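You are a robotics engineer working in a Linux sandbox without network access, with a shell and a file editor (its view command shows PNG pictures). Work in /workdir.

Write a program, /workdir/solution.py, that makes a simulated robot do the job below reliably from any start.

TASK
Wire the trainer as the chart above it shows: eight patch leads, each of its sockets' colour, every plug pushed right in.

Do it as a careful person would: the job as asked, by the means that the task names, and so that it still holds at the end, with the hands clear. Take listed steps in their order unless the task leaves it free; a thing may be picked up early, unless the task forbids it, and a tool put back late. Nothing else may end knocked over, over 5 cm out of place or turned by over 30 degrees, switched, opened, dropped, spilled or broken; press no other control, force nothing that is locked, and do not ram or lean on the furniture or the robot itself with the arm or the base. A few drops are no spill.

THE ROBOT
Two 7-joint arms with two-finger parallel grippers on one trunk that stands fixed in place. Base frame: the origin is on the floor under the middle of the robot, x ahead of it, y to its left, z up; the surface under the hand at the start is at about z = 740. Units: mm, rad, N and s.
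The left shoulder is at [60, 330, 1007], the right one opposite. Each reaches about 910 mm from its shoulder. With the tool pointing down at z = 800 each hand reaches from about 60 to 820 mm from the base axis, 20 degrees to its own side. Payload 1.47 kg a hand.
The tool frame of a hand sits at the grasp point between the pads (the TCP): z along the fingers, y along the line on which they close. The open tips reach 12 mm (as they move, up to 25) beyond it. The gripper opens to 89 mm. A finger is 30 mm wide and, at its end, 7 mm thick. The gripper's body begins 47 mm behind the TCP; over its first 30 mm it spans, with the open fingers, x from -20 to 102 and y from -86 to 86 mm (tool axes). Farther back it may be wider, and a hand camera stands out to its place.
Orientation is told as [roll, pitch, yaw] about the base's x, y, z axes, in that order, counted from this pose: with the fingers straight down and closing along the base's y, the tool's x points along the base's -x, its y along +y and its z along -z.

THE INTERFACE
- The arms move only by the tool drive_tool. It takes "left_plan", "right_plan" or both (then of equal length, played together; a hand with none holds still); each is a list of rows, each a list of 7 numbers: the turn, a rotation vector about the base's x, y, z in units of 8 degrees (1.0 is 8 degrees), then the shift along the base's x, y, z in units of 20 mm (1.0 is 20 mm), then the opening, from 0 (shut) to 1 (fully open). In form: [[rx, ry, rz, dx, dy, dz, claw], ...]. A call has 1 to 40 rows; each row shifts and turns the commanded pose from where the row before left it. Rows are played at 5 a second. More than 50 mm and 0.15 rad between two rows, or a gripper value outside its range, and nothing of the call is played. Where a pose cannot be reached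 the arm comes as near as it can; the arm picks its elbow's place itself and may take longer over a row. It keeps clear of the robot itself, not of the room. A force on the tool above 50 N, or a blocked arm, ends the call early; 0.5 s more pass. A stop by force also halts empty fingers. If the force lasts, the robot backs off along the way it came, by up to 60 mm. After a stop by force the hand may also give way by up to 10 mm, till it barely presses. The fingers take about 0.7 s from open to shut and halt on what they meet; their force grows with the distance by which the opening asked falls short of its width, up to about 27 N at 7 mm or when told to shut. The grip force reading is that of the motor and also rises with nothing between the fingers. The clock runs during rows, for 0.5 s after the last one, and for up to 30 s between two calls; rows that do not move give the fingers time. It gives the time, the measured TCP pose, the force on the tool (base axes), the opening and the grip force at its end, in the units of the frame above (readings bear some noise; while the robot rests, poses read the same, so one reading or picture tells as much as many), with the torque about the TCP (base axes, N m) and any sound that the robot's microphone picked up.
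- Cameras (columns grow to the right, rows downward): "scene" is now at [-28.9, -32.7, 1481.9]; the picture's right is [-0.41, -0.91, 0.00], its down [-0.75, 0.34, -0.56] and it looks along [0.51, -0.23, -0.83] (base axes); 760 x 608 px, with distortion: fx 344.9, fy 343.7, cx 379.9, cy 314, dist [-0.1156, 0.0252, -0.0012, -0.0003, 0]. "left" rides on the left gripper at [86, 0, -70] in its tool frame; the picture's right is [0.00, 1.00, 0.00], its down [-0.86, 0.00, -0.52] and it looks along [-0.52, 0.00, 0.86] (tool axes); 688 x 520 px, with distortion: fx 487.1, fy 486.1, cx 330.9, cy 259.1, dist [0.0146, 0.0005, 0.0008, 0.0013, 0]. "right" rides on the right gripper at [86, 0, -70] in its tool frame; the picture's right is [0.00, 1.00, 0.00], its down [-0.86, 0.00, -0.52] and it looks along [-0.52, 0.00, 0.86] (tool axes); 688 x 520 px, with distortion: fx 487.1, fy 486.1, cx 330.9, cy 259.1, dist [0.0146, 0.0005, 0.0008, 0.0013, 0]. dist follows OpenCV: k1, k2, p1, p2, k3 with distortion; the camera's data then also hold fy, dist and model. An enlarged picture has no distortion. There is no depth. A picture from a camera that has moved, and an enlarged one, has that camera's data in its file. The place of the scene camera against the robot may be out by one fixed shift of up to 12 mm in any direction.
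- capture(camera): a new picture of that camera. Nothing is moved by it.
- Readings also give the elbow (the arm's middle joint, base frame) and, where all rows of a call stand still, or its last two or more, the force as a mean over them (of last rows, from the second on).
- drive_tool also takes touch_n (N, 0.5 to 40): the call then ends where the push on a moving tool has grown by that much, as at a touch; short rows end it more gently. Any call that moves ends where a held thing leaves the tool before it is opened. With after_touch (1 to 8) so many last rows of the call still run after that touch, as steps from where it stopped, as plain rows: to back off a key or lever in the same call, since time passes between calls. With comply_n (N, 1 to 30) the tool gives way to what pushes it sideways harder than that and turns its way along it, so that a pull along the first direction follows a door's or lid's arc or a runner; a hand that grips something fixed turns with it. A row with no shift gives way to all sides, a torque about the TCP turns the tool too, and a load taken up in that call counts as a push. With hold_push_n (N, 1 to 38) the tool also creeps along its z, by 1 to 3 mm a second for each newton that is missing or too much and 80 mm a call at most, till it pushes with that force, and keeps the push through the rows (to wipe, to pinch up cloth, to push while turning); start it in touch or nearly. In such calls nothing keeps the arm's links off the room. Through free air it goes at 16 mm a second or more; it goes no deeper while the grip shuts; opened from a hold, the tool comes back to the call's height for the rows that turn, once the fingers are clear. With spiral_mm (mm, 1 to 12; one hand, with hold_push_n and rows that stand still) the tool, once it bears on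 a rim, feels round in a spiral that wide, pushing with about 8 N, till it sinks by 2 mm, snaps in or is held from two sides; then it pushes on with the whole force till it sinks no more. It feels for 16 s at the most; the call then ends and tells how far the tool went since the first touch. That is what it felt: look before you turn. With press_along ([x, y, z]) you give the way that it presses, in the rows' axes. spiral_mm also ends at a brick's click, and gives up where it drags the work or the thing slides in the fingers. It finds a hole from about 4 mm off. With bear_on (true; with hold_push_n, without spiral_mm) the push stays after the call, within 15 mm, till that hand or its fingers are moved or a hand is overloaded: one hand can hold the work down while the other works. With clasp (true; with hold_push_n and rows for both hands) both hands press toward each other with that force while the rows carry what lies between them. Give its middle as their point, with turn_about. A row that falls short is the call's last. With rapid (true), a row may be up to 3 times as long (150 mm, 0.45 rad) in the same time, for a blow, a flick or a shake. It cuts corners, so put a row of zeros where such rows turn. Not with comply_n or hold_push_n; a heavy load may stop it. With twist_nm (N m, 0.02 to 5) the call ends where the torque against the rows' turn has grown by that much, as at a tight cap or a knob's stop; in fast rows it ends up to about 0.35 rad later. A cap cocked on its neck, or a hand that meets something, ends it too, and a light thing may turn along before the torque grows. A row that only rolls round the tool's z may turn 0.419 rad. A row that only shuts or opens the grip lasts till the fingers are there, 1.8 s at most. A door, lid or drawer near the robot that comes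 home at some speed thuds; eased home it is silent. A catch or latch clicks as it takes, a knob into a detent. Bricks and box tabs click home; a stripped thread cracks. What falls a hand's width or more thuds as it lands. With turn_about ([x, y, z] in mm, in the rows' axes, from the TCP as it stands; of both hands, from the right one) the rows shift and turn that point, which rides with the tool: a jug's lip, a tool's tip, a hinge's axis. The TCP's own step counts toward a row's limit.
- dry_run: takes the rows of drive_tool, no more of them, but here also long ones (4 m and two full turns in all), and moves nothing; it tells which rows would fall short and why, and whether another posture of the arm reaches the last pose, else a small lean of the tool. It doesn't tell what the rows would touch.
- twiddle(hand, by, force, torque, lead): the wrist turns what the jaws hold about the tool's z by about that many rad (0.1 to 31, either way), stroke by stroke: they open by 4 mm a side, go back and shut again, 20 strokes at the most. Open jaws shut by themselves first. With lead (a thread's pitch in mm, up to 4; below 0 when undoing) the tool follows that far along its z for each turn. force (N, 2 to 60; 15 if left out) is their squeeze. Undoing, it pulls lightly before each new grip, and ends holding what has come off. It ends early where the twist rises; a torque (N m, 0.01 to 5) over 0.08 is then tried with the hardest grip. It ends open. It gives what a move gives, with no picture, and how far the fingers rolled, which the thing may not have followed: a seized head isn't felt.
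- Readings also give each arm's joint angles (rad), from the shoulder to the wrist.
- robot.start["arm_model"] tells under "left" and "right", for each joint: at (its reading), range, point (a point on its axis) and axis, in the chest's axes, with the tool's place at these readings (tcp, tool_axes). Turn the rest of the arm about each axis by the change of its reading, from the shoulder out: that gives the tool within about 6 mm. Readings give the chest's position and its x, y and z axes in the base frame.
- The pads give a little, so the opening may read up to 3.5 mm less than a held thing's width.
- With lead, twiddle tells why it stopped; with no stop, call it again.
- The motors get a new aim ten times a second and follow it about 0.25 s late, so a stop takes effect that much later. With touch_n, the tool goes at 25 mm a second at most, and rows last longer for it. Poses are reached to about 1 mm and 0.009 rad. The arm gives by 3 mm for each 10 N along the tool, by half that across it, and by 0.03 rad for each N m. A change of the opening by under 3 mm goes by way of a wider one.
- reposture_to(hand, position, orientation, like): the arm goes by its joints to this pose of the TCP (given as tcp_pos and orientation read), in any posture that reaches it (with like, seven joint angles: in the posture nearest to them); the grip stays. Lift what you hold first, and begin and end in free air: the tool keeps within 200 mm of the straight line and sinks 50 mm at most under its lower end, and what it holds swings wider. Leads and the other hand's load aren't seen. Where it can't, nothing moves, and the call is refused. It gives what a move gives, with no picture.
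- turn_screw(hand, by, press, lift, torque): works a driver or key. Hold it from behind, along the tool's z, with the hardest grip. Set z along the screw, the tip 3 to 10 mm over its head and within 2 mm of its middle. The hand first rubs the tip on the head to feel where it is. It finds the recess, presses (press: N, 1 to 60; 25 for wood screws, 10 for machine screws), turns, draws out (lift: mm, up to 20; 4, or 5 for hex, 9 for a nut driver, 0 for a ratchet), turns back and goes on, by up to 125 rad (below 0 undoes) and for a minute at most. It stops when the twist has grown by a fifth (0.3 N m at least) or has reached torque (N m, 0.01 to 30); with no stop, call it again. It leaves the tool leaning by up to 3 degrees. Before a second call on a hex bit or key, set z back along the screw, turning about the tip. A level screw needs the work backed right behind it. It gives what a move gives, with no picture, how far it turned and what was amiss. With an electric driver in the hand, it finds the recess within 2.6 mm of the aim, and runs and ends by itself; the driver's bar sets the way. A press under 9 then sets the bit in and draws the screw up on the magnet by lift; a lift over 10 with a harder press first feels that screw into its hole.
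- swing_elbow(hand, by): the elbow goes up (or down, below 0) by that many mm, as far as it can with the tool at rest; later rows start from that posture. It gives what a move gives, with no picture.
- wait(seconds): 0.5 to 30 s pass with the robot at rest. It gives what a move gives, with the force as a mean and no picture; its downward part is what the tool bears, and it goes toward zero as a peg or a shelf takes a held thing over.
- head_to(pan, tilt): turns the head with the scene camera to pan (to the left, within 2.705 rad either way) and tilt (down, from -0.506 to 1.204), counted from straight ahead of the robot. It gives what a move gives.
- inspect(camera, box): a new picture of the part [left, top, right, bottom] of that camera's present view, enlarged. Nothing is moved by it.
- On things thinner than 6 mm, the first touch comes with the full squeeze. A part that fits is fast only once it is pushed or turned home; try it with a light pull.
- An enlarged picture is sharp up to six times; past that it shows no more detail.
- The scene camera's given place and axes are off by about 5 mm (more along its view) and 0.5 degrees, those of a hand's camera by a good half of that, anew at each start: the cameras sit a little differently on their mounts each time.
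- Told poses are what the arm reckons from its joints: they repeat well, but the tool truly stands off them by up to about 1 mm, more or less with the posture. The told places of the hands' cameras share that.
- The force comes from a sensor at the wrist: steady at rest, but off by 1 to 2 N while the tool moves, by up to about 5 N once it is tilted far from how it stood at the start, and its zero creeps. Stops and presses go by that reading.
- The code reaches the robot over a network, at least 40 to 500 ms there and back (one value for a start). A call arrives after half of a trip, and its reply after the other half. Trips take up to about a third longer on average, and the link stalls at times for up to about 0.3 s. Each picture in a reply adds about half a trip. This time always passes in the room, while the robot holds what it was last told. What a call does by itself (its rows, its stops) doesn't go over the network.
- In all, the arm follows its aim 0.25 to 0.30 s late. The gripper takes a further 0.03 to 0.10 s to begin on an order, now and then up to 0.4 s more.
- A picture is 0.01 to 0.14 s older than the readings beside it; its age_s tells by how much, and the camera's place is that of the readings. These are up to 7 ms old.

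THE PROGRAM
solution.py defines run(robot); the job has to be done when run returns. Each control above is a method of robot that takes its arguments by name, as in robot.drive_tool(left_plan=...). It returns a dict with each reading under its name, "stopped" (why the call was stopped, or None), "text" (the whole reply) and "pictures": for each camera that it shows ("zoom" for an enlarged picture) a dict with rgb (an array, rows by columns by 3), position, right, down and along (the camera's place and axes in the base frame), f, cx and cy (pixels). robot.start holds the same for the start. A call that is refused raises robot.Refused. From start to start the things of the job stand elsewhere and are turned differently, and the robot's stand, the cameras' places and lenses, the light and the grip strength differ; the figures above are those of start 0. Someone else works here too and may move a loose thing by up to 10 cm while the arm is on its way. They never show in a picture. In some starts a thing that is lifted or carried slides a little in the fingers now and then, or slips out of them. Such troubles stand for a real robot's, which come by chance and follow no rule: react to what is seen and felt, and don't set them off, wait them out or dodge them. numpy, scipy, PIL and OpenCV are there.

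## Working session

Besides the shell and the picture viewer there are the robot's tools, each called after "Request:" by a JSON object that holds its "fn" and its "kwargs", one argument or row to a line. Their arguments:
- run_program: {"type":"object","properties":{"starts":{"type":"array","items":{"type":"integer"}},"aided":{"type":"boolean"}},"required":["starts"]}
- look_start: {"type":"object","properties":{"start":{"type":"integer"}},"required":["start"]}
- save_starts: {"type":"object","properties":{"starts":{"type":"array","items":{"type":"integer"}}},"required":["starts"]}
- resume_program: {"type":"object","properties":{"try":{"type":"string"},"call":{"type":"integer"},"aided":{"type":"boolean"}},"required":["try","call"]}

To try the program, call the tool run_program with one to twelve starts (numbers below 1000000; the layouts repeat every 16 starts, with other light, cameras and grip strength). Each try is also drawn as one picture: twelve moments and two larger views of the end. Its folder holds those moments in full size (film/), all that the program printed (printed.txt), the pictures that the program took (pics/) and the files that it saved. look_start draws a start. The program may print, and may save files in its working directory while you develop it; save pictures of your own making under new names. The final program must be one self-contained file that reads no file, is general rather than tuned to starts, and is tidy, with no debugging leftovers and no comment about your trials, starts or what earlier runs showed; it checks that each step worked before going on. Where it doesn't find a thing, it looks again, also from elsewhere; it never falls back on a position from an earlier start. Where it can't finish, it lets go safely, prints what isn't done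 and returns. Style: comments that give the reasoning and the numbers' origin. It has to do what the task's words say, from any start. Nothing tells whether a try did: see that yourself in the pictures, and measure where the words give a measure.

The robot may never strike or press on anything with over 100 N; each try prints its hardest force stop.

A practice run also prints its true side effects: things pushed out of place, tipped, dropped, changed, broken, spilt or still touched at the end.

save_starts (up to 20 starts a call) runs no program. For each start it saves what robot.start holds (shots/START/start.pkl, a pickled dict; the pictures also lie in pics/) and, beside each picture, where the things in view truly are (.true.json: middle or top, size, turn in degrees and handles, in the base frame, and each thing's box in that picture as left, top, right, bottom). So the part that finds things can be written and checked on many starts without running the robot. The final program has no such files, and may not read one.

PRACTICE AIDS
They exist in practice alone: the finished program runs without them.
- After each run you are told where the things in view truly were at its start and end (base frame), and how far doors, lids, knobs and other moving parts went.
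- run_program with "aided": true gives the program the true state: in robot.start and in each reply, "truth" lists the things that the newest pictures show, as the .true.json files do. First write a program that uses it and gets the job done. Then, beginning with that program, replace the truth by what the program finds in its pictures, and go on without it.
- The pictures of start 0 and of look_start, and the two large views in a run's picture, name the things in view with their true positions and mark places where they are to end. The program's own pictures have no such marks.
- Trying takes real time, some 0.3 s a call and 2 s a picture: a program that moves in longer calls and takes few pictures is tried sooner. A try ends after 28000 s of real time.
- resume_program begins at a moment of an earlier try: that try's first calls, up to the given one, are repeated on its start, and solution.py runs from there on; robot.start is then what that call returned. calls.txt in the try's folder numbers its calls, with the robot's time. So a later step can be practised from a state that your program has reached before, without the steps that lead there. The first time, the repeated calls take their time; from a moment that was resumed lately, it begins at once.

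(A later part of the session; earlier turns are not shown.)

```bash
cd /workdir && cat src/60_job.py | sed -n 420,770p
```

```text
        for push in (20.0, 24.0, 26.0, 28.0, 30.0):
            if rig.drive(hand, [way.pose(self.held, -self.tip(way)[0] - 16, *hop)], 9, touch_n=push):
                rig.drive(hand, [way.pose(self.held, -self.tip(way)[0], *hop)], 20)
            depth, snapped = self.tip(way)[0], "snap" in rig.sounds
            DEV_log("push", snapped, self.tip(way), "F", np.array([-way.out, way.back, way.aside]) @ rig.force(hand))  # DEV
            on_face = depth > PIN_LEN + 4.3
            if on_face and not snapped and push == 20:
                break       # the pin may be beside the socket, so the plug mustn't be let go
            rig.grip(hand, RELEASE)
            DEV_truth(self, way)  # DEV
            if snapped and (not on_face or push == 30):
                return
            self.go(hand, [way.pose(self.held, -min(depth, PIN_LEN - 1), *hop)], 20)
            rig.grip(hand, 0)
            self.check_hold(hand)
        raise Setback("the %s plug didn't snap into socket %d" % (self.held.colour, way.socket))

    def insert(self, way):
        """From the standoff: put the held plug right in and let go."""
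        rig, hand = self.rig, way.hand
        # The socket takes a pin from a little under 2 mm off.
        for hops in ([(1.8, 0), (-1.8, 0), (0, 1.8), (0, -1.8)], [(1.6, 1.6), (-1.6, -1.6), (1.6, -1.6), (-1.6, 1.6)],
                     [(3.5, 0), (-3.5, 0), (0, 3.5), (0, -3.5)]):
            self.line_up(way)
            rig.sounds = ""
            hop = self.probe(way, [(0, 0)] + hops)
            if hop:
                break
        else:
            raise Setback("the pin didn't go into socket %d" % way.socket)
        self.seat(way, hop)
        self.set_plugged(self.plugged | {way.socket})
        seen, clear = way.way_out(rig.aim[hand])
        self.go(hand, [seen], 90)
        rig.look(hand)  # DEV
        self.go(hand, [clear], 130, opening=OPEN)

    def unplug(self, way, plan):
        rig, hand = self.rig, way.hand
        self.begin(hand)
        self.held = usual_hold(self.colours[way.socket])
        way.hole = self.near.get(hand, self.bench).point(SOCKETS[way.socket])
        seated = way.pose(self.held, -PIN_LEN)
        rig.grip(hand, RELEASE + 3)
        if not rig.travel(hand, plan.first, plan.costs):
            raise Setback("no way to socket %d" % way.socket)
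        self.go(hand, way.way_out(seated)[:1], 100)
        self.go(hand, [seated], 25, touch_n=6.0)
        rig.grip(hand, 0)
        self.set_plugged(self.plugged - {way.socket})
        self.check_hold(hand)
        self.go(hand, [way.pose(self.held, 12)], 20)
        self.check_hold(hand)

    def check_sockets(self):
        """Look down on the trainer, and strike off the sockets that have lost their plug.
        A cord may pass for a plug in one picture, but a plug doesn't pass for bare face."""
        self.rig.sounds, lost = "", set()
        for hand in self.at_work():
            self.begin(hand)
            view = self.rig.look_at(hand, self.bench.point([-20, 30 * SIDE[hand], FACE_Z]), 380, (15, 5, 25))
            if view:
                plugs = {s: seated_plug(self.bench, s) for s in self.plugged}
                DEV_log("sockets", " ".join("%d:%.2f" % (s, coloured(view, p, COLOURS)) for s, p in plugs.items()))  # DEV
                lost = {s for s, p in plugs.items() if view.shows(p.at(25), 10) and coloured(view, p, COLOURS) < 0.45}
                break
        self.set_plugged(self.plugged - lost)

    # ---- a lead's first end ----

    def plan_laying(self, lead, plan, lift, way, seconds, litter):
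        """Carry on a plan that ends with the lead hanging from the hand: lay its free plug where it
        can be taken to the second socket, and go into the first. Returns the best Laying, or None."""
        bench, best = self.bench, None
        x = bench.local(plan.pose[0])[0]
        # The hanging plug is lower than the trainer and its cords, so it goes round the corner.
        round_corner = [shifted(plan.pose, bench.way([-150 - x, 0, 0]))] if x > -110 else []
        plan = self.rig.extend(plan, round_corner)
        for cost, free in self.lanes(lead, way.socket, litter):
            if best and cost > best.cost - 0.5 or plan.cost == np.inf:
                break
            cost += min(12, *(self.plan_carrying(free, second, way.socket).cost + (second.hand != way.hand) for second in seconds)) / 3
            # The hand is headed halfway between the wall and the middle if it can be: from there
            # it swivels to the socket without putting a curl in the cord.
            for heading in HEADINGS:
                pin = bench.way(turn(UP, -SIDE[way.hand] * heading)[:, 0])
                lay = laying_poses(bench, free, pin) + [hanging_pose(bench, way.ready(free), pin, READY)]
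                whole = self.rig.link(self.rig.extend(plan, lay), way.plan, free.at(PLUG_LEN))
                if whole.cost < 9 and (best is None or cost + whole.cost / 2 < best.cost):
                    best = Laying(cost + whole.cost / 2, whole, lift, round_corner + lay[:1], lay[1:], free)
                if whole.cost < 2:
                    break
        return best

    def plan_lead(self, lead, plug, way, seconds):
        """The Laying for a lead that is taken by this lying plug, or None."""
        bench = self.bench
        # Lifted from straight above, the other plug leaves the bench without a swing. Where the
        # reach is too short for that, the hand keeps nearer to the robot.
        mate = (self.litter.joined(bench, plug)[1] + [plug])[0]
        for inward in (0, 70, 140):
            below = mate.face - bench.way([inward, 0, 0])
            lift = [shifted(grasp_pose(plug, bench), 50 * UP)] + [
                hanging_pose(bench, below, plug.pin, HANG + h) for h in (-80, 30)]
            plan = self.plan_taking(way.hand, plug, lambda grasp: lift)
            if plan.cost < 6:
                return self.plan_laying(lead, plan, lift, way, seconds, self.litter.without(bench, plug))
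        return None

    def lay_and_insert(self, lead, laying, way):
        """With a plug in the hand: lift its lead, lay the other plug down and put this one in."""
        hand, lead.free = way.hand, laying.free
        self.begun = [other for other in self.begun if other is not lead] + [lead]
        self.go(hand, laying.lift, 140, gently=True)
        self.go(hand, laying.over, 150, gently=True)
        self.go(hand, laying.lay, 110)
        self.litter.add(self.bench, laying.free)
        self.rig.swivel(way.plan, laying.free.at(PLUG_LEN))
        self.insert(way)

    def loose_plugs(self, hand, lead):
        """The plugs of a lead's colour that belong to no plugged lead, in one part of the bench after another."""
        side = SIDE[hand]
        spots = [(-40, 290 * side), (60, 330 * side), (-150, 330 * side), (-130, 0), (-60, 520 * side), (-110, -230 * side)]
        if lead.free:       # a lead was on its way to the socket
            spots.insert(0, (-140, (SOCKETS[lead.lower, 1] + self.bench.local(lead.free.face)[1]) / 2))
        for spot in spots:
            self.begin(hand)
            found = self.survey(hand, spot)[1]
            for other in self.waiting(lead.colour):
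                if not any(other.free.matches(p) for p in self.litter.plugs):
                    self.find_free_plug(other)
            found = [p for p in found if p.colour == lead.colour and p.outline > 0.62 and not self.owned(p)]
            if found:
                yield found

    def first_end(self, lead):
        way = self.ways_in(lead.lower, HANDS[int(SOCKETS[lead.lower, 1] < 0)])[0]
        seconds = self.ways_in(lead.upper, way.hand)

        def trouble(plug):
            # A lead whose plugs are both free lies on top. Those near the sockets go first,
            # as that clears the strip where free plugs are laid.
            x, y = self.bench.local(plug.face)[:2]
            return (min(plug.crowding, 100) / 10 + 6 * (1 - plug.outline) + 4 * self.failures(plug)
                    + sum(min(p.crowding, 60) / 25 for p in self.litter.joined(self.bench, plug)[1][:1])
                    + abs(y) / 200 + max(0, x + 100) / 100)

        for found in self.loose_plugs(way.hand, lead):
            best = (np.inf, None, None)
            for plug in sorted(found, key=trouble):
                if plug.crowding <= CROWDED and self.failures(plug) < 2 and trouble(plug) < best[0] - 1:
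                    laying = self.plan_lead(lead, plug, way, seconds)
                    if laying and trouble(plug) + laying.cost / 2 < best[0]:
                        best = (trouble(plug) + laying.cost / 2, plug, laying)
            _, plug, laying = best
            if laying:
                DEV_log("lay", self.bench.local(plug.face), round(laying.cost, 1), self.bench.local(laying.free.face), laying.free.pin, "heading", laying.lay[0][1] @ usual_hold(None).pin)  # DEV
                self.take(plug, laying.plan, 1.5 * CROWDED)
                self.litter = self.litter.without(self.bench, plug)
                self.lay_and_insert(lead, laying, way)
                # Before anything else is laid beside it, it is noted where the free plug came to lie.
                if self.next_lead() is not lead:
                    self.find_free_plug(lead)
                return
            if self.bring_out(sorted(found, key=trouble), lambda place: self.plan_lead(lead, place, way, seconds)):
                raise Setback("a lead had to be moved first")
        raise Setback("no %s lead could be taken" % lead.colour)

    def bring_out(self, plugs, usable):
        """None of these plugs can be taken as it lies: move one, or the lead that lies on it."""
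        def moved(plug, least):
            return self.failures(plug) < 3 and any(self.move_plug(
                hand, plug, self.places(hand, plug, least), lambda place: plug not in plugs or usable(place))
                for hand in self.at_work())

        if any(plug.crowding <= CROWDED and moved(plug, 80) for plug in plugs):
            return True
        near = self.litter.index(self.bench, np.array([
            p.at(np.arange(10, 40, 3))[:, None] + np.arange(-20, 21, 3)[:, None] * np.cross(UP, p.pin) for p in plugs]))
        for other in sorted(self.litter.plugs, key=lambda p: p.crowding):
            if other.crowding <= CROWDED and other not in plugs and not self.owned(other) \
                    and self.litter.joined(self.bench, other)[0][near].any() and moved(other, 170):
                return True
        return any(plug.crowding > CROWDED and moved(plug, 80) for plug in plugs)

    # ---- a lead's second end ----

    def find_free_plug(self, lead):
        """Note where the free plug of a lead with one plug in lies. False if it isn't found.

        Other plugs of its colour may lie near it. It is one that wasn't known as a loose lead's, to
        which the colour runs on from the socket, and near where it should be. Waiting leads of the
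        same colour claim their own plugs by the same signs."""
        bench, loose = self.bench, [p for p in self.litter.plugs if not self.owned(p)]

        def doubts(owner, view, found):
            seated = seated_plug(bench, self.anchor(owner), lead.colour)
            return [min(150, np.linalg.norm(p.face - owner.free.face)) + 100 * (1 - p.outline)
                    + [0, 70, 1000][any(p.matches(q) for q in loose) + (not tied)]
                    + 1000 * (np.linalg.norm(p.at(PLUG_LEN) - seated.at(PLUG_LEN)) > CORD_LEN + 10)
                    for p, tied in zip(found, tied_to(view, seated, found))]

        socket = SOCKETS[self.anchor(lead)]
        middle = (socket + PLUG_LEN * FACE_N + 2 * bench.local(lead.free.face))[:2] / 3
        # A doubtful plug is accepted only when three pictures have shown no better one.
        for spot, distance, tilts, limit in ((middle, 350, (10, 25), 150), (middle, 440, (30, 15), 150),
                                             ((-110, socket[1]), 470, (10, 25), 1000)):
            view, found = self.survey(self.at_work()[0], spot, distance, tilts=tilts)
            found = [p for p in found if p.colour == lead.colour and p.outline > 0.5]
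            if found:
                owners = [o for o in self.waiting(lead.colour) if o is lead or view.shows(o.free.at(15), 20)]
                table = np.array([doubts(owner, view, found) for owner in owners])
                DEV_log("free plug doubts", [o.lower for o in owners], table.round().tolist())  # DEV
                claims = {owners[i]: found[j] for i, j in zip(*linear_sum_assignment(table))
                          if table[i, j] < (limit if owners[i] is lead else 150)}
                for owner, plug in claims.items():
                    DEV_log("free plug", owner.lower, bench.local(plug.face), plug.pin, "expected", bench.local(owner.free.face), owner.free.pin)  # DEV
                    owner.free = plug
                if lead in claims:
                    return True
        return False

    def tail(self, socket):
        return seated_plug(self.bench, socket).at(PLUG_LEN)

    def carrying_poses(self, plug, way):
        return [shifted(grasp_pose(plug, self.bench), 40 * UP), hanging_pose(self.bench, way.ready(plug), plug.pin, READY)]

    def plan_carrying(self, plug, way, anchor):
        """A plan for taking the free plug of the lead in socket `anchor` to another socket."""
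        plan = self.plan_taking(way.hand, plug, lambda grasp: self.carrying_poses(plug, way))
        return self.rig.link(plan, way.plan, self.tail(anchor))

    def lay_again(self, lead, seconds):
        """The free plug can't be taken: pull the other one out, lift the lead and lay it anew."""
        rig, bench, held, anchor = self.rig, self.bench, usual_hold(lead.colour), self.anchor(lead)
        litter = self.litter.without(bench, lead.free, 0)
        for way, heading in itertools.product(self.ways_in(anchor, HANDS[int(SOCKETS[anchor, 1] < 0)]), HEADINGS):
            standoff, seated, seen, clear = way.in_and_out(held)
            level, top = (hanging_pose(bench, way.ready(lead.free), bench.way(turn(UP, -SIDE[way.hand] * heading)[:, 0]), height)
                          for height in (READY, HANG + 30))
            laying = self.plan_laying(lead, rig.plan(way.hand, [level, top]), [top], way, seconds, litter)
            if laying:
                plan = rig.link(rig.plan(way.hand, [clear, seen, seated, standoff, way.entry()], keep=30), laying.plan, level[0])
                if plan.cost < 9:
                    DEV_log("lay again", round(laying.cost, 1), self.bench.local(laying.free.face), laying.free.pin)  # DEV
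                    self.unplug(way, plan)
                    self.litter = litter
                    self.go(way.hand, [standoff, way.entry()], 100)
                    rig.swivel(laying.plan, level[0])
                    self.lay_and_insert(lead, laying, way)
                    return

    def second_end(self, lead):
        anchor = self.anchor(lead)
        plug = self.find_free_plug(lead) and lead.free
        ways = self.ways_in(lead.upper + lead.lower - anchor, self.at_work()[0])
        if plug:
            # Its own cord may pass under it, and does no harm there.
            for way in ways if plug.crowding < 2.5 * CROWDED and self.failures(plug) < 2 else ():
                plan = self.plan_carrying(plug, way, anchor)
                if plan.cost < 9:
                    self.take(plug, plan, 2.5 * CROWDED)
                    self.litter = self.litter.without(self.bench, plug, 0)
                    self.go(way.hand, self.carrying_poses(plug, way), 140)
                    self.rig.swivel(way.plan, self.tail(anchor))
                    self.insert(way)
                    return
            lanes = self.lanes(lead, anchor, self.litter.without(self.bench, plug, 0))
            for way, hand in itertools.product(ways, self.at_work()) if self.failures(plug) < 4 else ():
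                place = self.move_plug(hand, plug, lanes, lambda p: self.plan_carrying(p, way, anchor).cost < 6)
                if place:
                    self.litter, lead.free = self.litter.without(self.bench, plug, 0), place
                    raise Setback("the free plug had to be moved first")
        self.lay_again(lead, ways)
        raise Setback("the free %s plug couldn't be taken as it lay" % lead.colour)

    # ---- the whole job ----

    def next_lead(self):
        """Each hand fills its half of the lower row from the middle outward, so that it always comes
        in over empty sockets. A lead is finished as soon as its loop will cover no empty socket,
        the one that lies on top first."""
        todo = [lead for lead in self.leads if not {lead.upper, lead.lower} <= self.plugged and lead.setbacks < PATIENCE]
        waiting = [lead for lead in self.waiting() if lead in todo]
        fresh = sorted((lead for lead in todo if lead not in waiting),
                       key=lambda lead: (SOCKETS[lead.lower, 1] > 0, abs(SOCKETS[lead.lower, 1])))
        ready = [lead for lead in reversed(waiting) if not any(lead.covers(other.lower) for other in fresh)]
        return (ready + fresh + [None])[0]

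    def get_clear(self, lead):
        """After a setback: put down what is held, and take the fingers out of the leads."""
        rig = self.rig
        for hand in set(HANDS) - rig.parked:
            if self.holding(hand):
                self.attempt(self.set_aside, hand, lead, tidy=False)
            if rig.claw[hand] == 0:
                rig.grip(hand, RELEASE)
            pose = rig.pose(hand)
            if self.bench and self.bench.gap(pose[0]) < 70:
                back = shifted(pose, -55 * pose[1][:, 2] + 10 * UP)
                rig.drive(hand, [back], 60)
                rig.drive(hand, [shifted(back, 50 * UP)], 80)

    def attempt(self, step, *args, tidy=True):
        """Do a step. False after a setback."""
        try:
            step(*args)
            return True
        except Setback as setback:
            DEV_log("SETBACK", setback)  # DEV
            self.trouble = setback
            if tidy:
                self.attempt(self.get_clear, *(args or [None]), tidy=False)
            return False

    def look_round(self):
        """The right hand works first, and may lay a plug on the left: see what lies there."""
        self.begin("left")
        self.survey("left", (-80, 230))

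    def wire(self):
        while self.next_lead():
            lead = self.next_lead()
            DEV_log("=== lead", lead.upper, lead.lower, self.anchor(lead))  # DEV
            lead.setbacks += not self.attempt(self.first_end if self.anchor(lead) is None else self.second_end, lead)
            DEV_shot(self)  # DEV
            # A plug that is pulled out pops.
            if "pop" in self.rig.sounds or not self.next_lead():
                self.attempt(self.check_sockets)

    def run(self):
        if all(any(self.attempt(step) for _ in range(3)) for step in (self.find_bench, self.learn_chart)):
            self.attempt(self.look_round)
            self.wire()
        for hand in HANDS if self.bench else ():
            any(self.attempt(self.park, hand, tidy=False) for _ in range(2))
        DEV_shot(self)  # DEV
        empty = sorted(set(range(16)) - self.plugged)
        if empty:
            print("Not done: no plug in " + ", ".join("%s socket %d" % (("upper", "lower")[s // 8], s % 8 + 1) for s in empty)
                  + " (counted from the left). Last trouble: %s." % self.trouble)
        else:
            print("All eight leads are in.")


def run(robot):
    Job(robot).run()
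```

```bash
cd /workdir && cat src/45_plugs.py src/55_plans.py
```

```text
class Plug:
    """A plug: its colour, the middle of its body's front face and the way its pin points."""

    def __init__(self, colour, face, pin, outline=1.0):
        self.colour, self.face, self.pin = colour, np.array(face, float), unit(pin)
        self.outline = outline      # share of its outline that the picture showed clearly
        self.crowding = 0.0

    def at(self, behind):
        return self.face - np.multiply.outer(behind, self.pin)

    def matches(self, other, within=12.0):
        """Whether two sightings are of the same plug. Neighbours lie at least 13 mm apart."""
        return (self.colour == other.colour and self.pin @ other.pin > 0.9
                and np.linalg.norm(self.at(15) - other.at(15)) < within)

    def rims(self):
        """Points on the rims of body and cone; the plug's outline is their hull."""
        t = np.linspace(0, 2 * np.pi, 20, endpoint=False)[:, None]
        side = unit(np.cross(self.pin, [0.01, 0.02, 1]))
        ring = np.cos(t) * side + np.sin(t) * np.cross(side, self.pin)
        return np.vstack([self.at(0) + BODY_R * ring, self.at(BODY_LEN) + BODY_R * ring,
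                          self.at(PLUG_LEN) + TAIL_R * ring])


def seated_plug(bench, socket, colour=None):
    return Plug(colour, bench.point(SOCKETS[socket]), bench.way(-FACE_N))


def coloured(view, plug, colours):
    """The share of a plug's body that has one of these colours in a picture. Its front half is left
    out, since a socket's ring would show there."""
    side = unit(np.cross(plug.pin, plug.face - view.eye))
    points = plug.at(np.arange(18.0, BODY_LEN, 2))[:, None] + np.arange(-4, 5, 2)[:, None] * side
    return view.sample(np.max([view.colours()[c] for c in colours], axis=0), points).mean()


def fit_plug(view, place, x, spread, reaches=(3.5, 2.0, 1.5)):
    """Fit the outline of the plug place(x) to its colour's edges. x is held to its first value
    within `spread`; `reaches` (mm) is how far edges are sought in each round. Returns x and the plug."""
    first = x = np.array(x, float)
    plug = place(x)
    chance = view.colours()[plug.colour]
    scale = view.K[0, 0] / ((plug.at(15) - view.eye) @ view.axes[:, 2])      # pixels to the mm
    for reach in reaches:
        uv = view.project(place(x).rims())
        hull = cv2.convexHull(uv.astype(np.float32), returnPoints=False)[:, 0]
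        sides = uv[np.roll(hull, -1)] - uv[hull]
        ends = np.r_[0, np.cumsum(np.linalg.norm(sides, axis=1))]
        along = (np.arange(80) + 0.5) / 80 * ends[-1]
        k = np.searchsorted(ends, along) - 1
        share = ((along - ends[k]) / (ends[k + 1] - ends[k]))[:, None]

        def outline(x):
            uv = view.project(place(x).rims())
            return uv[hull[k]] * (1 - share) + uv[np.roll(hull, -1)[k]] * share

        spots = outline(x)
        normal = unit(sides[k][:, ::-1] * [1, -1])
        normal *= np.sign(((spots - spots.mean(0)) * normal).sum(1))[:, None]
        t = np.linspace(-1, 1, 29) * max(reach * scale, 3.0)
        profile = cv2.remap(chance, *(spots[:, None] + t[:, None] * normal[:, None]).astype(np.float32)
                            .transpose(2, 0, 1), cv2.INTER_LINEAR)
        # Only stretches with the colour inside and none outside count: the cord, or another
        # plug of the same colour, spoils the rest.
        clean = (profile[:, :3].min(1) > 0.55) & (profile[:, -3:].max(1) < 0.35)
        edge = t[0] + (t[1] - t[0]) * (np.clip(2 * profile - 0.5, 0, 1).sum(1) - 0.5)
        found = spots + edge[:, None] * normal

        def misfit(v):
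            # The last unknown widens the outline all round, as blur does to a patch of colour.
            off = (((outline(v[:-1]) - found) * normal).sum(1) + v[-1]) / max(0.4 * scale, 0.7)
            return np.r_[off * clean, (v[:-1] - first) / spread, v[-1] / 0.5]

        fit = least_squares(misfit, np.r_[x, 0], loss="soft_l1", max_nfev=12)
        x = fit.x[:-1]
    plug = place(x)
    plug.outline = (clean & (np.abs(fit.fun[:80]) < 2)).mean()
    return x, plug


def hull_mask(view, solids):
    """The pixels covered by convex solids, each given by its corners."""
    mask = np.zeros(view.rgb.shape[:2], np.uint8)
    for corners in solids:
        corners = corners[(corners - view.eye) @ view.axes[:, 2] > 5]
        if len(corners) > 2:
            cv2.fillConvexPoly(mask, cv2.convexHull(view.project(corners).astype(np.int32)), 1)
    return mask


def hidden_mask(view, bench, plugged):
    """Where a picture doesn't show the bench top: trainer, plugs in it, chart and own fingers."""
    profile = [(BOX_FRONT, 0), (BOX_FRONT, 23), (68, BOX_TOP), (BOX_BACK, BOX_TOP), (BOX_BACK, 0)]
    solids = [bench.point([(x, y, z) for x, z in profile for y in np.linspace(-BOX_SIDE, BOX_SIDE, 9)]),
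              bench.point([CHART_FOOT + u * CHART_UP + [0, y, 0] for u in np.linspace(0, 330, 9)
                           for y in np.linspace(-CHART_SIDE, CHART_SIDE, 9)])]
    solids += [seated_plug(bench, s).rims() for s in plugged]
    return hull_mask(view, solids + view.fingers)


def lying_plugs(view, bench, plugged=(), colours=COLOURS):
    """The plugs that lie on the bench in a picture."""
    x, y = np.meshgrid(np.arange(BENCH_FRONT - 40, BENCH_BACK, 1.0), np.arange(-650, 650, 1.0), indexing="ij")
    plane = bench.point(np.stack([x, y, np.full_like(x, BODY_R)], -1))
    uv = view.project(plane).astype(np.float32)
    free = 1 - hidden_mask(view, bench, plugged)
    # Points of a plug seen from above (mm behind its face, mm to the side): body and cone, and
    # round about it. What differs between its two ends tells which way it points.
    body = [(a, s) for a in range(2, 31, 4) for s in (-4, 0, 4)]
    rear = [(a, s) for a in (34, 37) for s in (-2, 2)] + [(a, 0) for a in (40, 43, 46)]
    around = [(a, s) for a in range(3, 31, 5) for s in (-11, 11)]
    bare = [(-6, s) for s in (-4, 0, 4)] + [(-9, 0), (-12, 0)] + [(a, s) for a in (41, 45) for s in (-7, 7)]
    points = np.array(body + rear + around + bare, float) - [BODY_LEN / 2, 0]
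    weights = np.concatenate([[w / len(p)] * len(p) for p, w in ((body, 0.7), (rear, 0.3), (around, -0.3), (bare, -0.3))])
    angles = np.radians(np.arange(0, 360, 7.5))
    ways = np.column_stack([np.cos(angles), np.sin(angles)])
    offsets = np.rint(-points[:, :1] * ways[:, None] + points[:, 1:] * ways[:, None, ::-1] * [-1, 1]).astype(int)
    plugs = []
    for colour in colours:
        flat = cv2.remap(view.colours()[colour] * free, uv[..., 0], uv[..., 1], cv2.INTER_LINEAR)
        thick = cv2.blur(flat, (7, 7)) > 0.7        # a cord alone is too thin for this
        cells = np.argwhere(thick[::2, ::2]) * 2
        if not 0 < len(cells) < 20000:
            continue
        flat = np.pad(flat, 45)
        score = np.array([flat[cells[:, :1] + o[:, 0] + 45, cells[:, 1:] + o[:, 1] + 45] @ weights for o in offsets])
        best, taken = score.max(0), []
        for k in np.argsort(-best):
            if best[k] < 0.6:
                break
            middle = plane[tuple(cells[k])]
            if any(np.linalg.norm(p.at(np.arange(-4, 44, 3.0)) - middle, axis=1).min() < 9.5 for p in taken):
                continue

            def place(v):
                pin = bench.way([np.cos(v[2]), np.sin(v[2]), 0])
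                return Plug(colour, middle + [v[0], v[1], 0] + pin * BODY_LEN / 2, pin)

            taken.append(fit_plug(view, place, [0, 0, angles[score[:, k].argmax()]], [3, 3, 0.15])[1])
        plugs += [p for p in taken if p.outline > 0.4]
    return plugs


def tied_to(view, plug, others):
    """For each of the other plugs, whether its colour runs on to it from a plug in the picture."""
    if not others:
        return []
    # Grown by about 4 mm, a cord is still in one piece where another one crosses it.
    grow = int(4 * view.K[0, 0] / np.linalg.norm(plug.face - view.eye)) * 2 + 1
    parts = ndimage.label(cv2.dilate((view.colours()[plug.colour] > 0.4).astype(np.uint8), np.ones((grow, grow))))[0]
    labels = [set(parts[hull_mask(view, [p.rims()]) > 0]) - {0} for p in [plug] + others]
    return [int(bool(labels[0] & own)) for own in labels[1:]]


def gripped_plug(view, pose, likely):
    """How a plug sits in the fingers (tool axes), or None if it can't be made out. `likely` gives
    its place along its own axis, which the camera can't tell, as it sees the plug nearly end-on.

    Two arcs show on the hand's side: the rim of the body's face, as the first sharp edge beyond the
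    body, and the end of the tail, which is lighter than the cone below it."""
    back, side = np.cross(likely.pin, [0, 1, 0]), np.array([0, 1.0, 0])
    image = cv2.GaussianBlur(view.rgb.astype(np.float32), (0, 0), 0.8)
    shifts, asides, t = np.arange(-10, 10, 0.1), np.arange(-1.5, 1.6, 0.25), np.linspace(-0.9, 0.9, 15)[:, None]

    def arcs(behind, radius):
        points = (likely.at(behind) + radius * (np.cos(t) * back + np.sin(t) * side)
                  + shifts[:, None, None, None] * back + asides[:, None, None] * side)
        return view.sample(image, pose[0] + points.reshape(len(shifts), -1, 3) @ pose[1].T).reshape(points.shape)

    def step(values, reach):
        return np.roll(values, -reach, 0) - np.roll(values, reach, 0)

    rim = np.percentile(np.linalg.norm(step(arcs(0, BODY_R), 4), axis=3), 35, axis=2)[5:-5].max(1)
    peaks = np.flatnonzero((rim == ndimage.maximum_filter1d(rim, 15)) & (rim > max(22, 0.3 * rim.max())))
    if not len(peaks):
        return None
    front = shifts[5 + peaks[0]]
    light = np.log(arcs(PLUG_LEN, TAIL_R).max(3) + 10).mean(2)
    # Taking off the broad change leaves the sharp one, without the shading of the cone.
    end = (step(light, 9) / 3 - step(light, 3))[10:-10].max(1)
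    end *= np.exp(-((shifts[10:-10] + 0.5 * front) / 7) ** 2)
    rear = shifts[10 + end.argmax()] if end.max() > 0.02 else 0.0
    DEV_log("gripped", "front %.1f (%.0f) rear %.1f (%.3f)" % (front, rim[peaks[0]], rear, end.max()))  # DEV
    # A plug that has swung round shows neither arc well, and its body stands out past the fingertips.
    swung = Plug(likely.colour, pose[0] + 56 * pose[1][:, 2], pose[1][:, 2])
    DEV_log("swung", coloured(view, swung, [likely.colour]))  # DEV
    if rim[peaks[0]] * end.max() < 2 and coloured(view, swung, [likely.colour]) > 0.5:
        return None
    face = likely.face + front * back
    return Plug(likely.colour, face, face - likely.at(PLUG_LEN) - rear * back)


# The fingers meet a plug at 60 degrees: steeper, the gripper would touch the trainer's face when
# the plug is in; flatter, the camera would touch the bench when it is picked up.
SLANT = 60.0
GRIP_BEHIND = 19.0      # the fingertip's middle behind the plug's face: 6 mm spare at the socket
OPEN, RELEASE = 26.0, 17.0      # openings that fit between a lead's plugs, and between sockets
CROWDED = 30.0          # square mm of other leads under the fingers: about a third of a crossing cord
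HANG = 287.0            # how far a plug is lifted when the lead's other pin leaves the bench
ARC = 26.0              # the cord arcs out of a level plug, and hangs this far behind its tail
READY = 150.0           # the height at which the hand has room to swivel over the bench
HEADINGS = (45, 0, 90)  # of a held plug as its lead is laid, in degrees from the wall toward the middle
PATIENCE = 10           # setbacks after which a lead is given up
DRAG = 70.0             # a plug dragged by a little more than its length lies in line with the pull


def grasp_pose(plug, bench, slant=SLANT, twist=0.0):
    """The tool's pose round a lying plug, with the lowest corner of its pads on the bench."""
    axes = turn(UP, twist) @ hold_frame(plug.pin * [1, 1, 0], UP, slant)
    tip = plug.at(GRIP_BEHIND)
    tip[2] = bench.origin[2] + PAD_CORNER[0] * abs(axes[2, 0])
    return tip - PAD_CORNER[2] * axes[:, 2], axes


def hover_pose(grasp):
    """From here the camera sees the plug ahead of the fingertips."""
    return grasp[0] + 16 * UP - 80 * grasp[1][:, 2], grasp[1]


def shifted(pose, shift):
    return pose[0] + shift, pose[1]


def hanging_pose(bench, below, pin, height):
    """The tool's pose that holds a plug level along `pin`, with its cord hanging over a point."""
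    return shifted(grasp_pose(Plug(None, below + (ARC + PLUG_LEN) * pin, pin), bench), height * UP)


def laying_poses(bench, free, pin):
    """With the held plug along `pin`: lower the hanging one and drag it till it lies as `free`.
    Held 180 mm high, the cord is just taut 145 mm from the lying plug's tail."""
    touch = free.at(-PIN_LEN - DRAG)
    return [hanging_pose(bench, touch, pin, HANG + 30), hanging_pose(bench, touch, pin, HANG - 10),
            hanging_pose(bench, free.at(PLUG_LEN + 145), pin, 180)]


def as_held(plug, pose):
    """A plug in the axes of the tool."""
    return Plug(plug.colour, (plug.face - pose[0]) @ pose[1], plug.pin @ pose[1])


def usual_hold(colour, slant=SLANT):
    plug = Plug(colour, BODY_R * UP, [1, 0, 0])
    return as_held(plug, grasp_pose(plug, Bench(np.zeros(3), 0), slant))


def slant_of(held):
    return np.degrees(np.arctan2(-held.pin[0], held.pin[2]))


def pin_pose(held, tip, pin, back):
    """The tool's pose that puts the held plug's pin tip at a point, pointing along `pin`."""
    axes = hold_frame(pin, back, slant_of(held))
    return tip - axes @ held.at(-PIN_LEN), axes


class WayIn:
    """How a hand comes to a socket: it leans over the face toward `back`, which is
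    `azimuth` degrees from up the slope toward the left."""

    def __init__(self, bench, hand, socket, azimuth):
        self.bench, self.hand, self.socket, self.azimuth = bench, hand, socket, azimuth
        self.hole, self.out = bench.point(SOCKETS[socket]), bench.way(FACE_N)
        self.back = bench.way(turn(FACE_N, azimuth) @ FACE_UP)
        self.aside = np.cross(self.out, self.back)
        self.plan = None            # for the arm, from the entry in and out again

    def pose(self, held, out, back=0.0, aside=0.0):
        """The tool's pose with the pin's tip so many mm from the socket's mouth."""
        return pin_pose(held, self.hole + out * self.out + back * self.back + aside * self.aside,
                        -self.out, self.back)

    def standoff(self, held, aside=0.0):
        """Here the camera sees the socket past the plug, and bare face behind the plug."""
        return self.pose(held, 25, 42, aside + (0 if self.socket < 8 else -8 * np.sign(self.azimuth)))

    def entry(self):
        """Where the way in begins: above the plugs that are in, and the arcs of their cords."""
        held = usual_hold(None)
        position, axes = self.standoff(held)
        height = self.bench.local(position + axes @ held.at(-PIN_LEN))[2]
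        return position + self.bench.way([-40, 0, (192 if self.socket < 8 else 130) - height]), axes

    def ready(self, plug):
        """Before the hand swivels to the entry, it holds its plug level in front of the trainer,
        between the socket and a lying plug."""
        x, y, _ = self.bench.local(plug.at(PLUG_LEN))
        return self.bench.point([min(x, -150), (2 * SOCKETS[self.socket, 1] + y) / 3, 0])

    def way_out(self, pose):
        """Back along the fingers to where the plug can be seen, then clear of the cords."""
        seen = shifted(pose, -55 * pose[1][:, 2])
        return [seen, shifted(seen, 35 * self.back + 35 * self.out + 45 * UP)]

    def in_and_out(self, held):
        seated = self.pose(held, -PIN_LEN)
        return [self.standoff(held), seated, *self.way_out(seated)]

    def room(self, plugged):
        """How far the opening fingers stay from the plugs in other sockets."""
        if not plugged:
            return np.inf
        heights = np.arange(0, PLUG_LEN + 1, 3.0)
        position, axes = self.pose(usual_hold(None), -PIN_LEN)
        x, y, z = ((self.bench.point(SOCKETS[list(plugged), None] + heights[:, None] * FACE_N) - position) @ axes).T
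        # Half the gripper's width along the tool, from pictures: pad, finger, its joint, knuckles.
        half = RELEASE / 2 + np.interp(z, [-47, -30, -20, -16, 7, 9], [42, 20, 20, 13.5, 13.5, 7])
        gaps = np.array([np.abs(x) - np.where(z > -47, 15, 20), np.abs(y) - half, z - PAD_CORNER[2]])
        radius = np.interp(heights, [BODY_LEN, PLUG_LEN], [BODY_R, TAIL_R])[:, None]
        return (np.linalg.norm(np.maximum(gaps, 0), axis=0) - radius).min()


class Litter:
    """What the newest pictures showed lying on the bench: a map for each colour, and the plugs."""

    CELL = 2.0

    def __init__(self):
        self.corner = np.array([BENCH_FRONT - 30, -660.0])
        x, y = np.meshgrid(np.arange(self.corner[0], BENCH_BACK, self.CELL),
                           np.arange(self.corner[1], -self.corner[1], self.CELL), indexing="ij")
        self.cells = np.stack([x, y, np.full_like(x, 3.0)], -1)
        self.maps = {colour: np.zeros(x.shape, bool) for colour in COLOURS}
        self.plugs = []

    def note(self, view, bench, plugged):
        """Take in a picture. Returns the plugs that it shows."""
        free = 1 - hidden_mask(view, bench, plugged)
        free[[0, -1]] = free[:, [0, -1]] = 0
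        plane = bench.point(self.cells)
        seen = (view.sample(free, plane) > 0) & (np.linalg.norm(plane - view.eye, axis=2) < 700)
        for colour, chance in view.colours().items():
            self.maps[colour][seen] = view.sample(chance, plane)[seen] > 0.25
        found = lying_plugs(view, bench, plugged)
        for plug in found:
            plug.crowding = crowding(view, bench, plug)
        self.plugs = found + [p for p in self.plugs
                              if not seen[self.index(bench, p.at(np.array([-5, 20, 45])))].all()
                              and all(np.linalg.norm(p.at(15) - q.at(15)) > 12 for q in found)]
        return found

    def index(self, bench, points):
        k = np.rint((bench.local(points)[..., :2] - self.corner) / self.CELL).astype(int)
        return tuple(np.moveaxis(np.clip(k, 0, np.array(self.cells.shape[:2]) - 1), -1, 0))

    def joined(self, bench, plug):
        """The cells that its colour runs on to from a plug, and the other plugs there, nearest first."""
        # Grown by a cell or two, a cord is still in one piece where another one crosses it.
        parts = ndimage.label(ndimage.binary_dilation(self.maps[plug.colour], iterations=2))[0]
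        mine = np.isin(parts, parts[self.index(bench, plug.at(np.arange(5, 40, 5)))]) & (parts > 0)
        others = [p for p in self.plugs if p.colour == plug.colour and mine[self.index(bench, p.at(15))]
                  and np.linalg.norm(p.at(15) - plug.at(15)) > 12]
        return mine, sorted(others, key=lambda p: np.linalg.norm(p.face - plug.face))

    def without(self, bench, plug, mates=1):
        """The litter as it will be once a plug's lead is lifted, with `mates` more plugs on the bench."""
        (cells, others), rest = self.joined(bench, plug), copy.copy(self)
        # More plugs than that mean that another lead touches this one, and can't be told from it.
        if len(others) <= mates:
            rest.maps = {**self.maps, plug.colour: self.maps[plug.colour] & ~cells}
        rest.plugs = [p for p in self.plugs if p not in others[:mates] and not p.matches(plug)]
        return rest

    def add(self, bench, plug):
        """Enter a plug that has been laid down but not yet seen."""
        self.maps[plug.colour][self.index(bench, plug.at(np.arange(-PIN_LEN, 100, self.CELL)))] = True

    def room(self, colours=COLOURS):
        """For each cell, the distance to the nearest lead."""
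        return cv2.distanceTransform(1 - np.any([self.maps[c] for c in colours], axis=0).astype(np.uint8),
                                     cv2.DIST_L2, 3).clip(0, 500) * self.CELL


def crowding(view, bench, plug):
    """About how many square mm of other leads lie on a plug or where the fingers come down."""
    own = cv2.dilate(hull_mask(view, [plug.rims()]), np.ones((3, 3), np.uint8),
                     iterations=int(np.ceil(1.5 * view.K[0, 0] / np.linalg.norm(plug.face - view.eye))))
    other = np.max([chance * (1 - own) if colour == plug.colour else chance
                    for colour, chance in view.colours().items()], axis=0)
    behind, aside = np.arange(6.0, 39), np.arange(-21.0, 22)
    points = plug.at(behind)[:, None] + aside[:, None] * np.cross(UP, plug.pin) - 3 * UP
    # Ahead of their lowest corners the fingers slope up over a cord that lies flat.
    return float(view.sample(other, points).sum(1) @ np.where(behind > 24, 1.0, 0.4))
```

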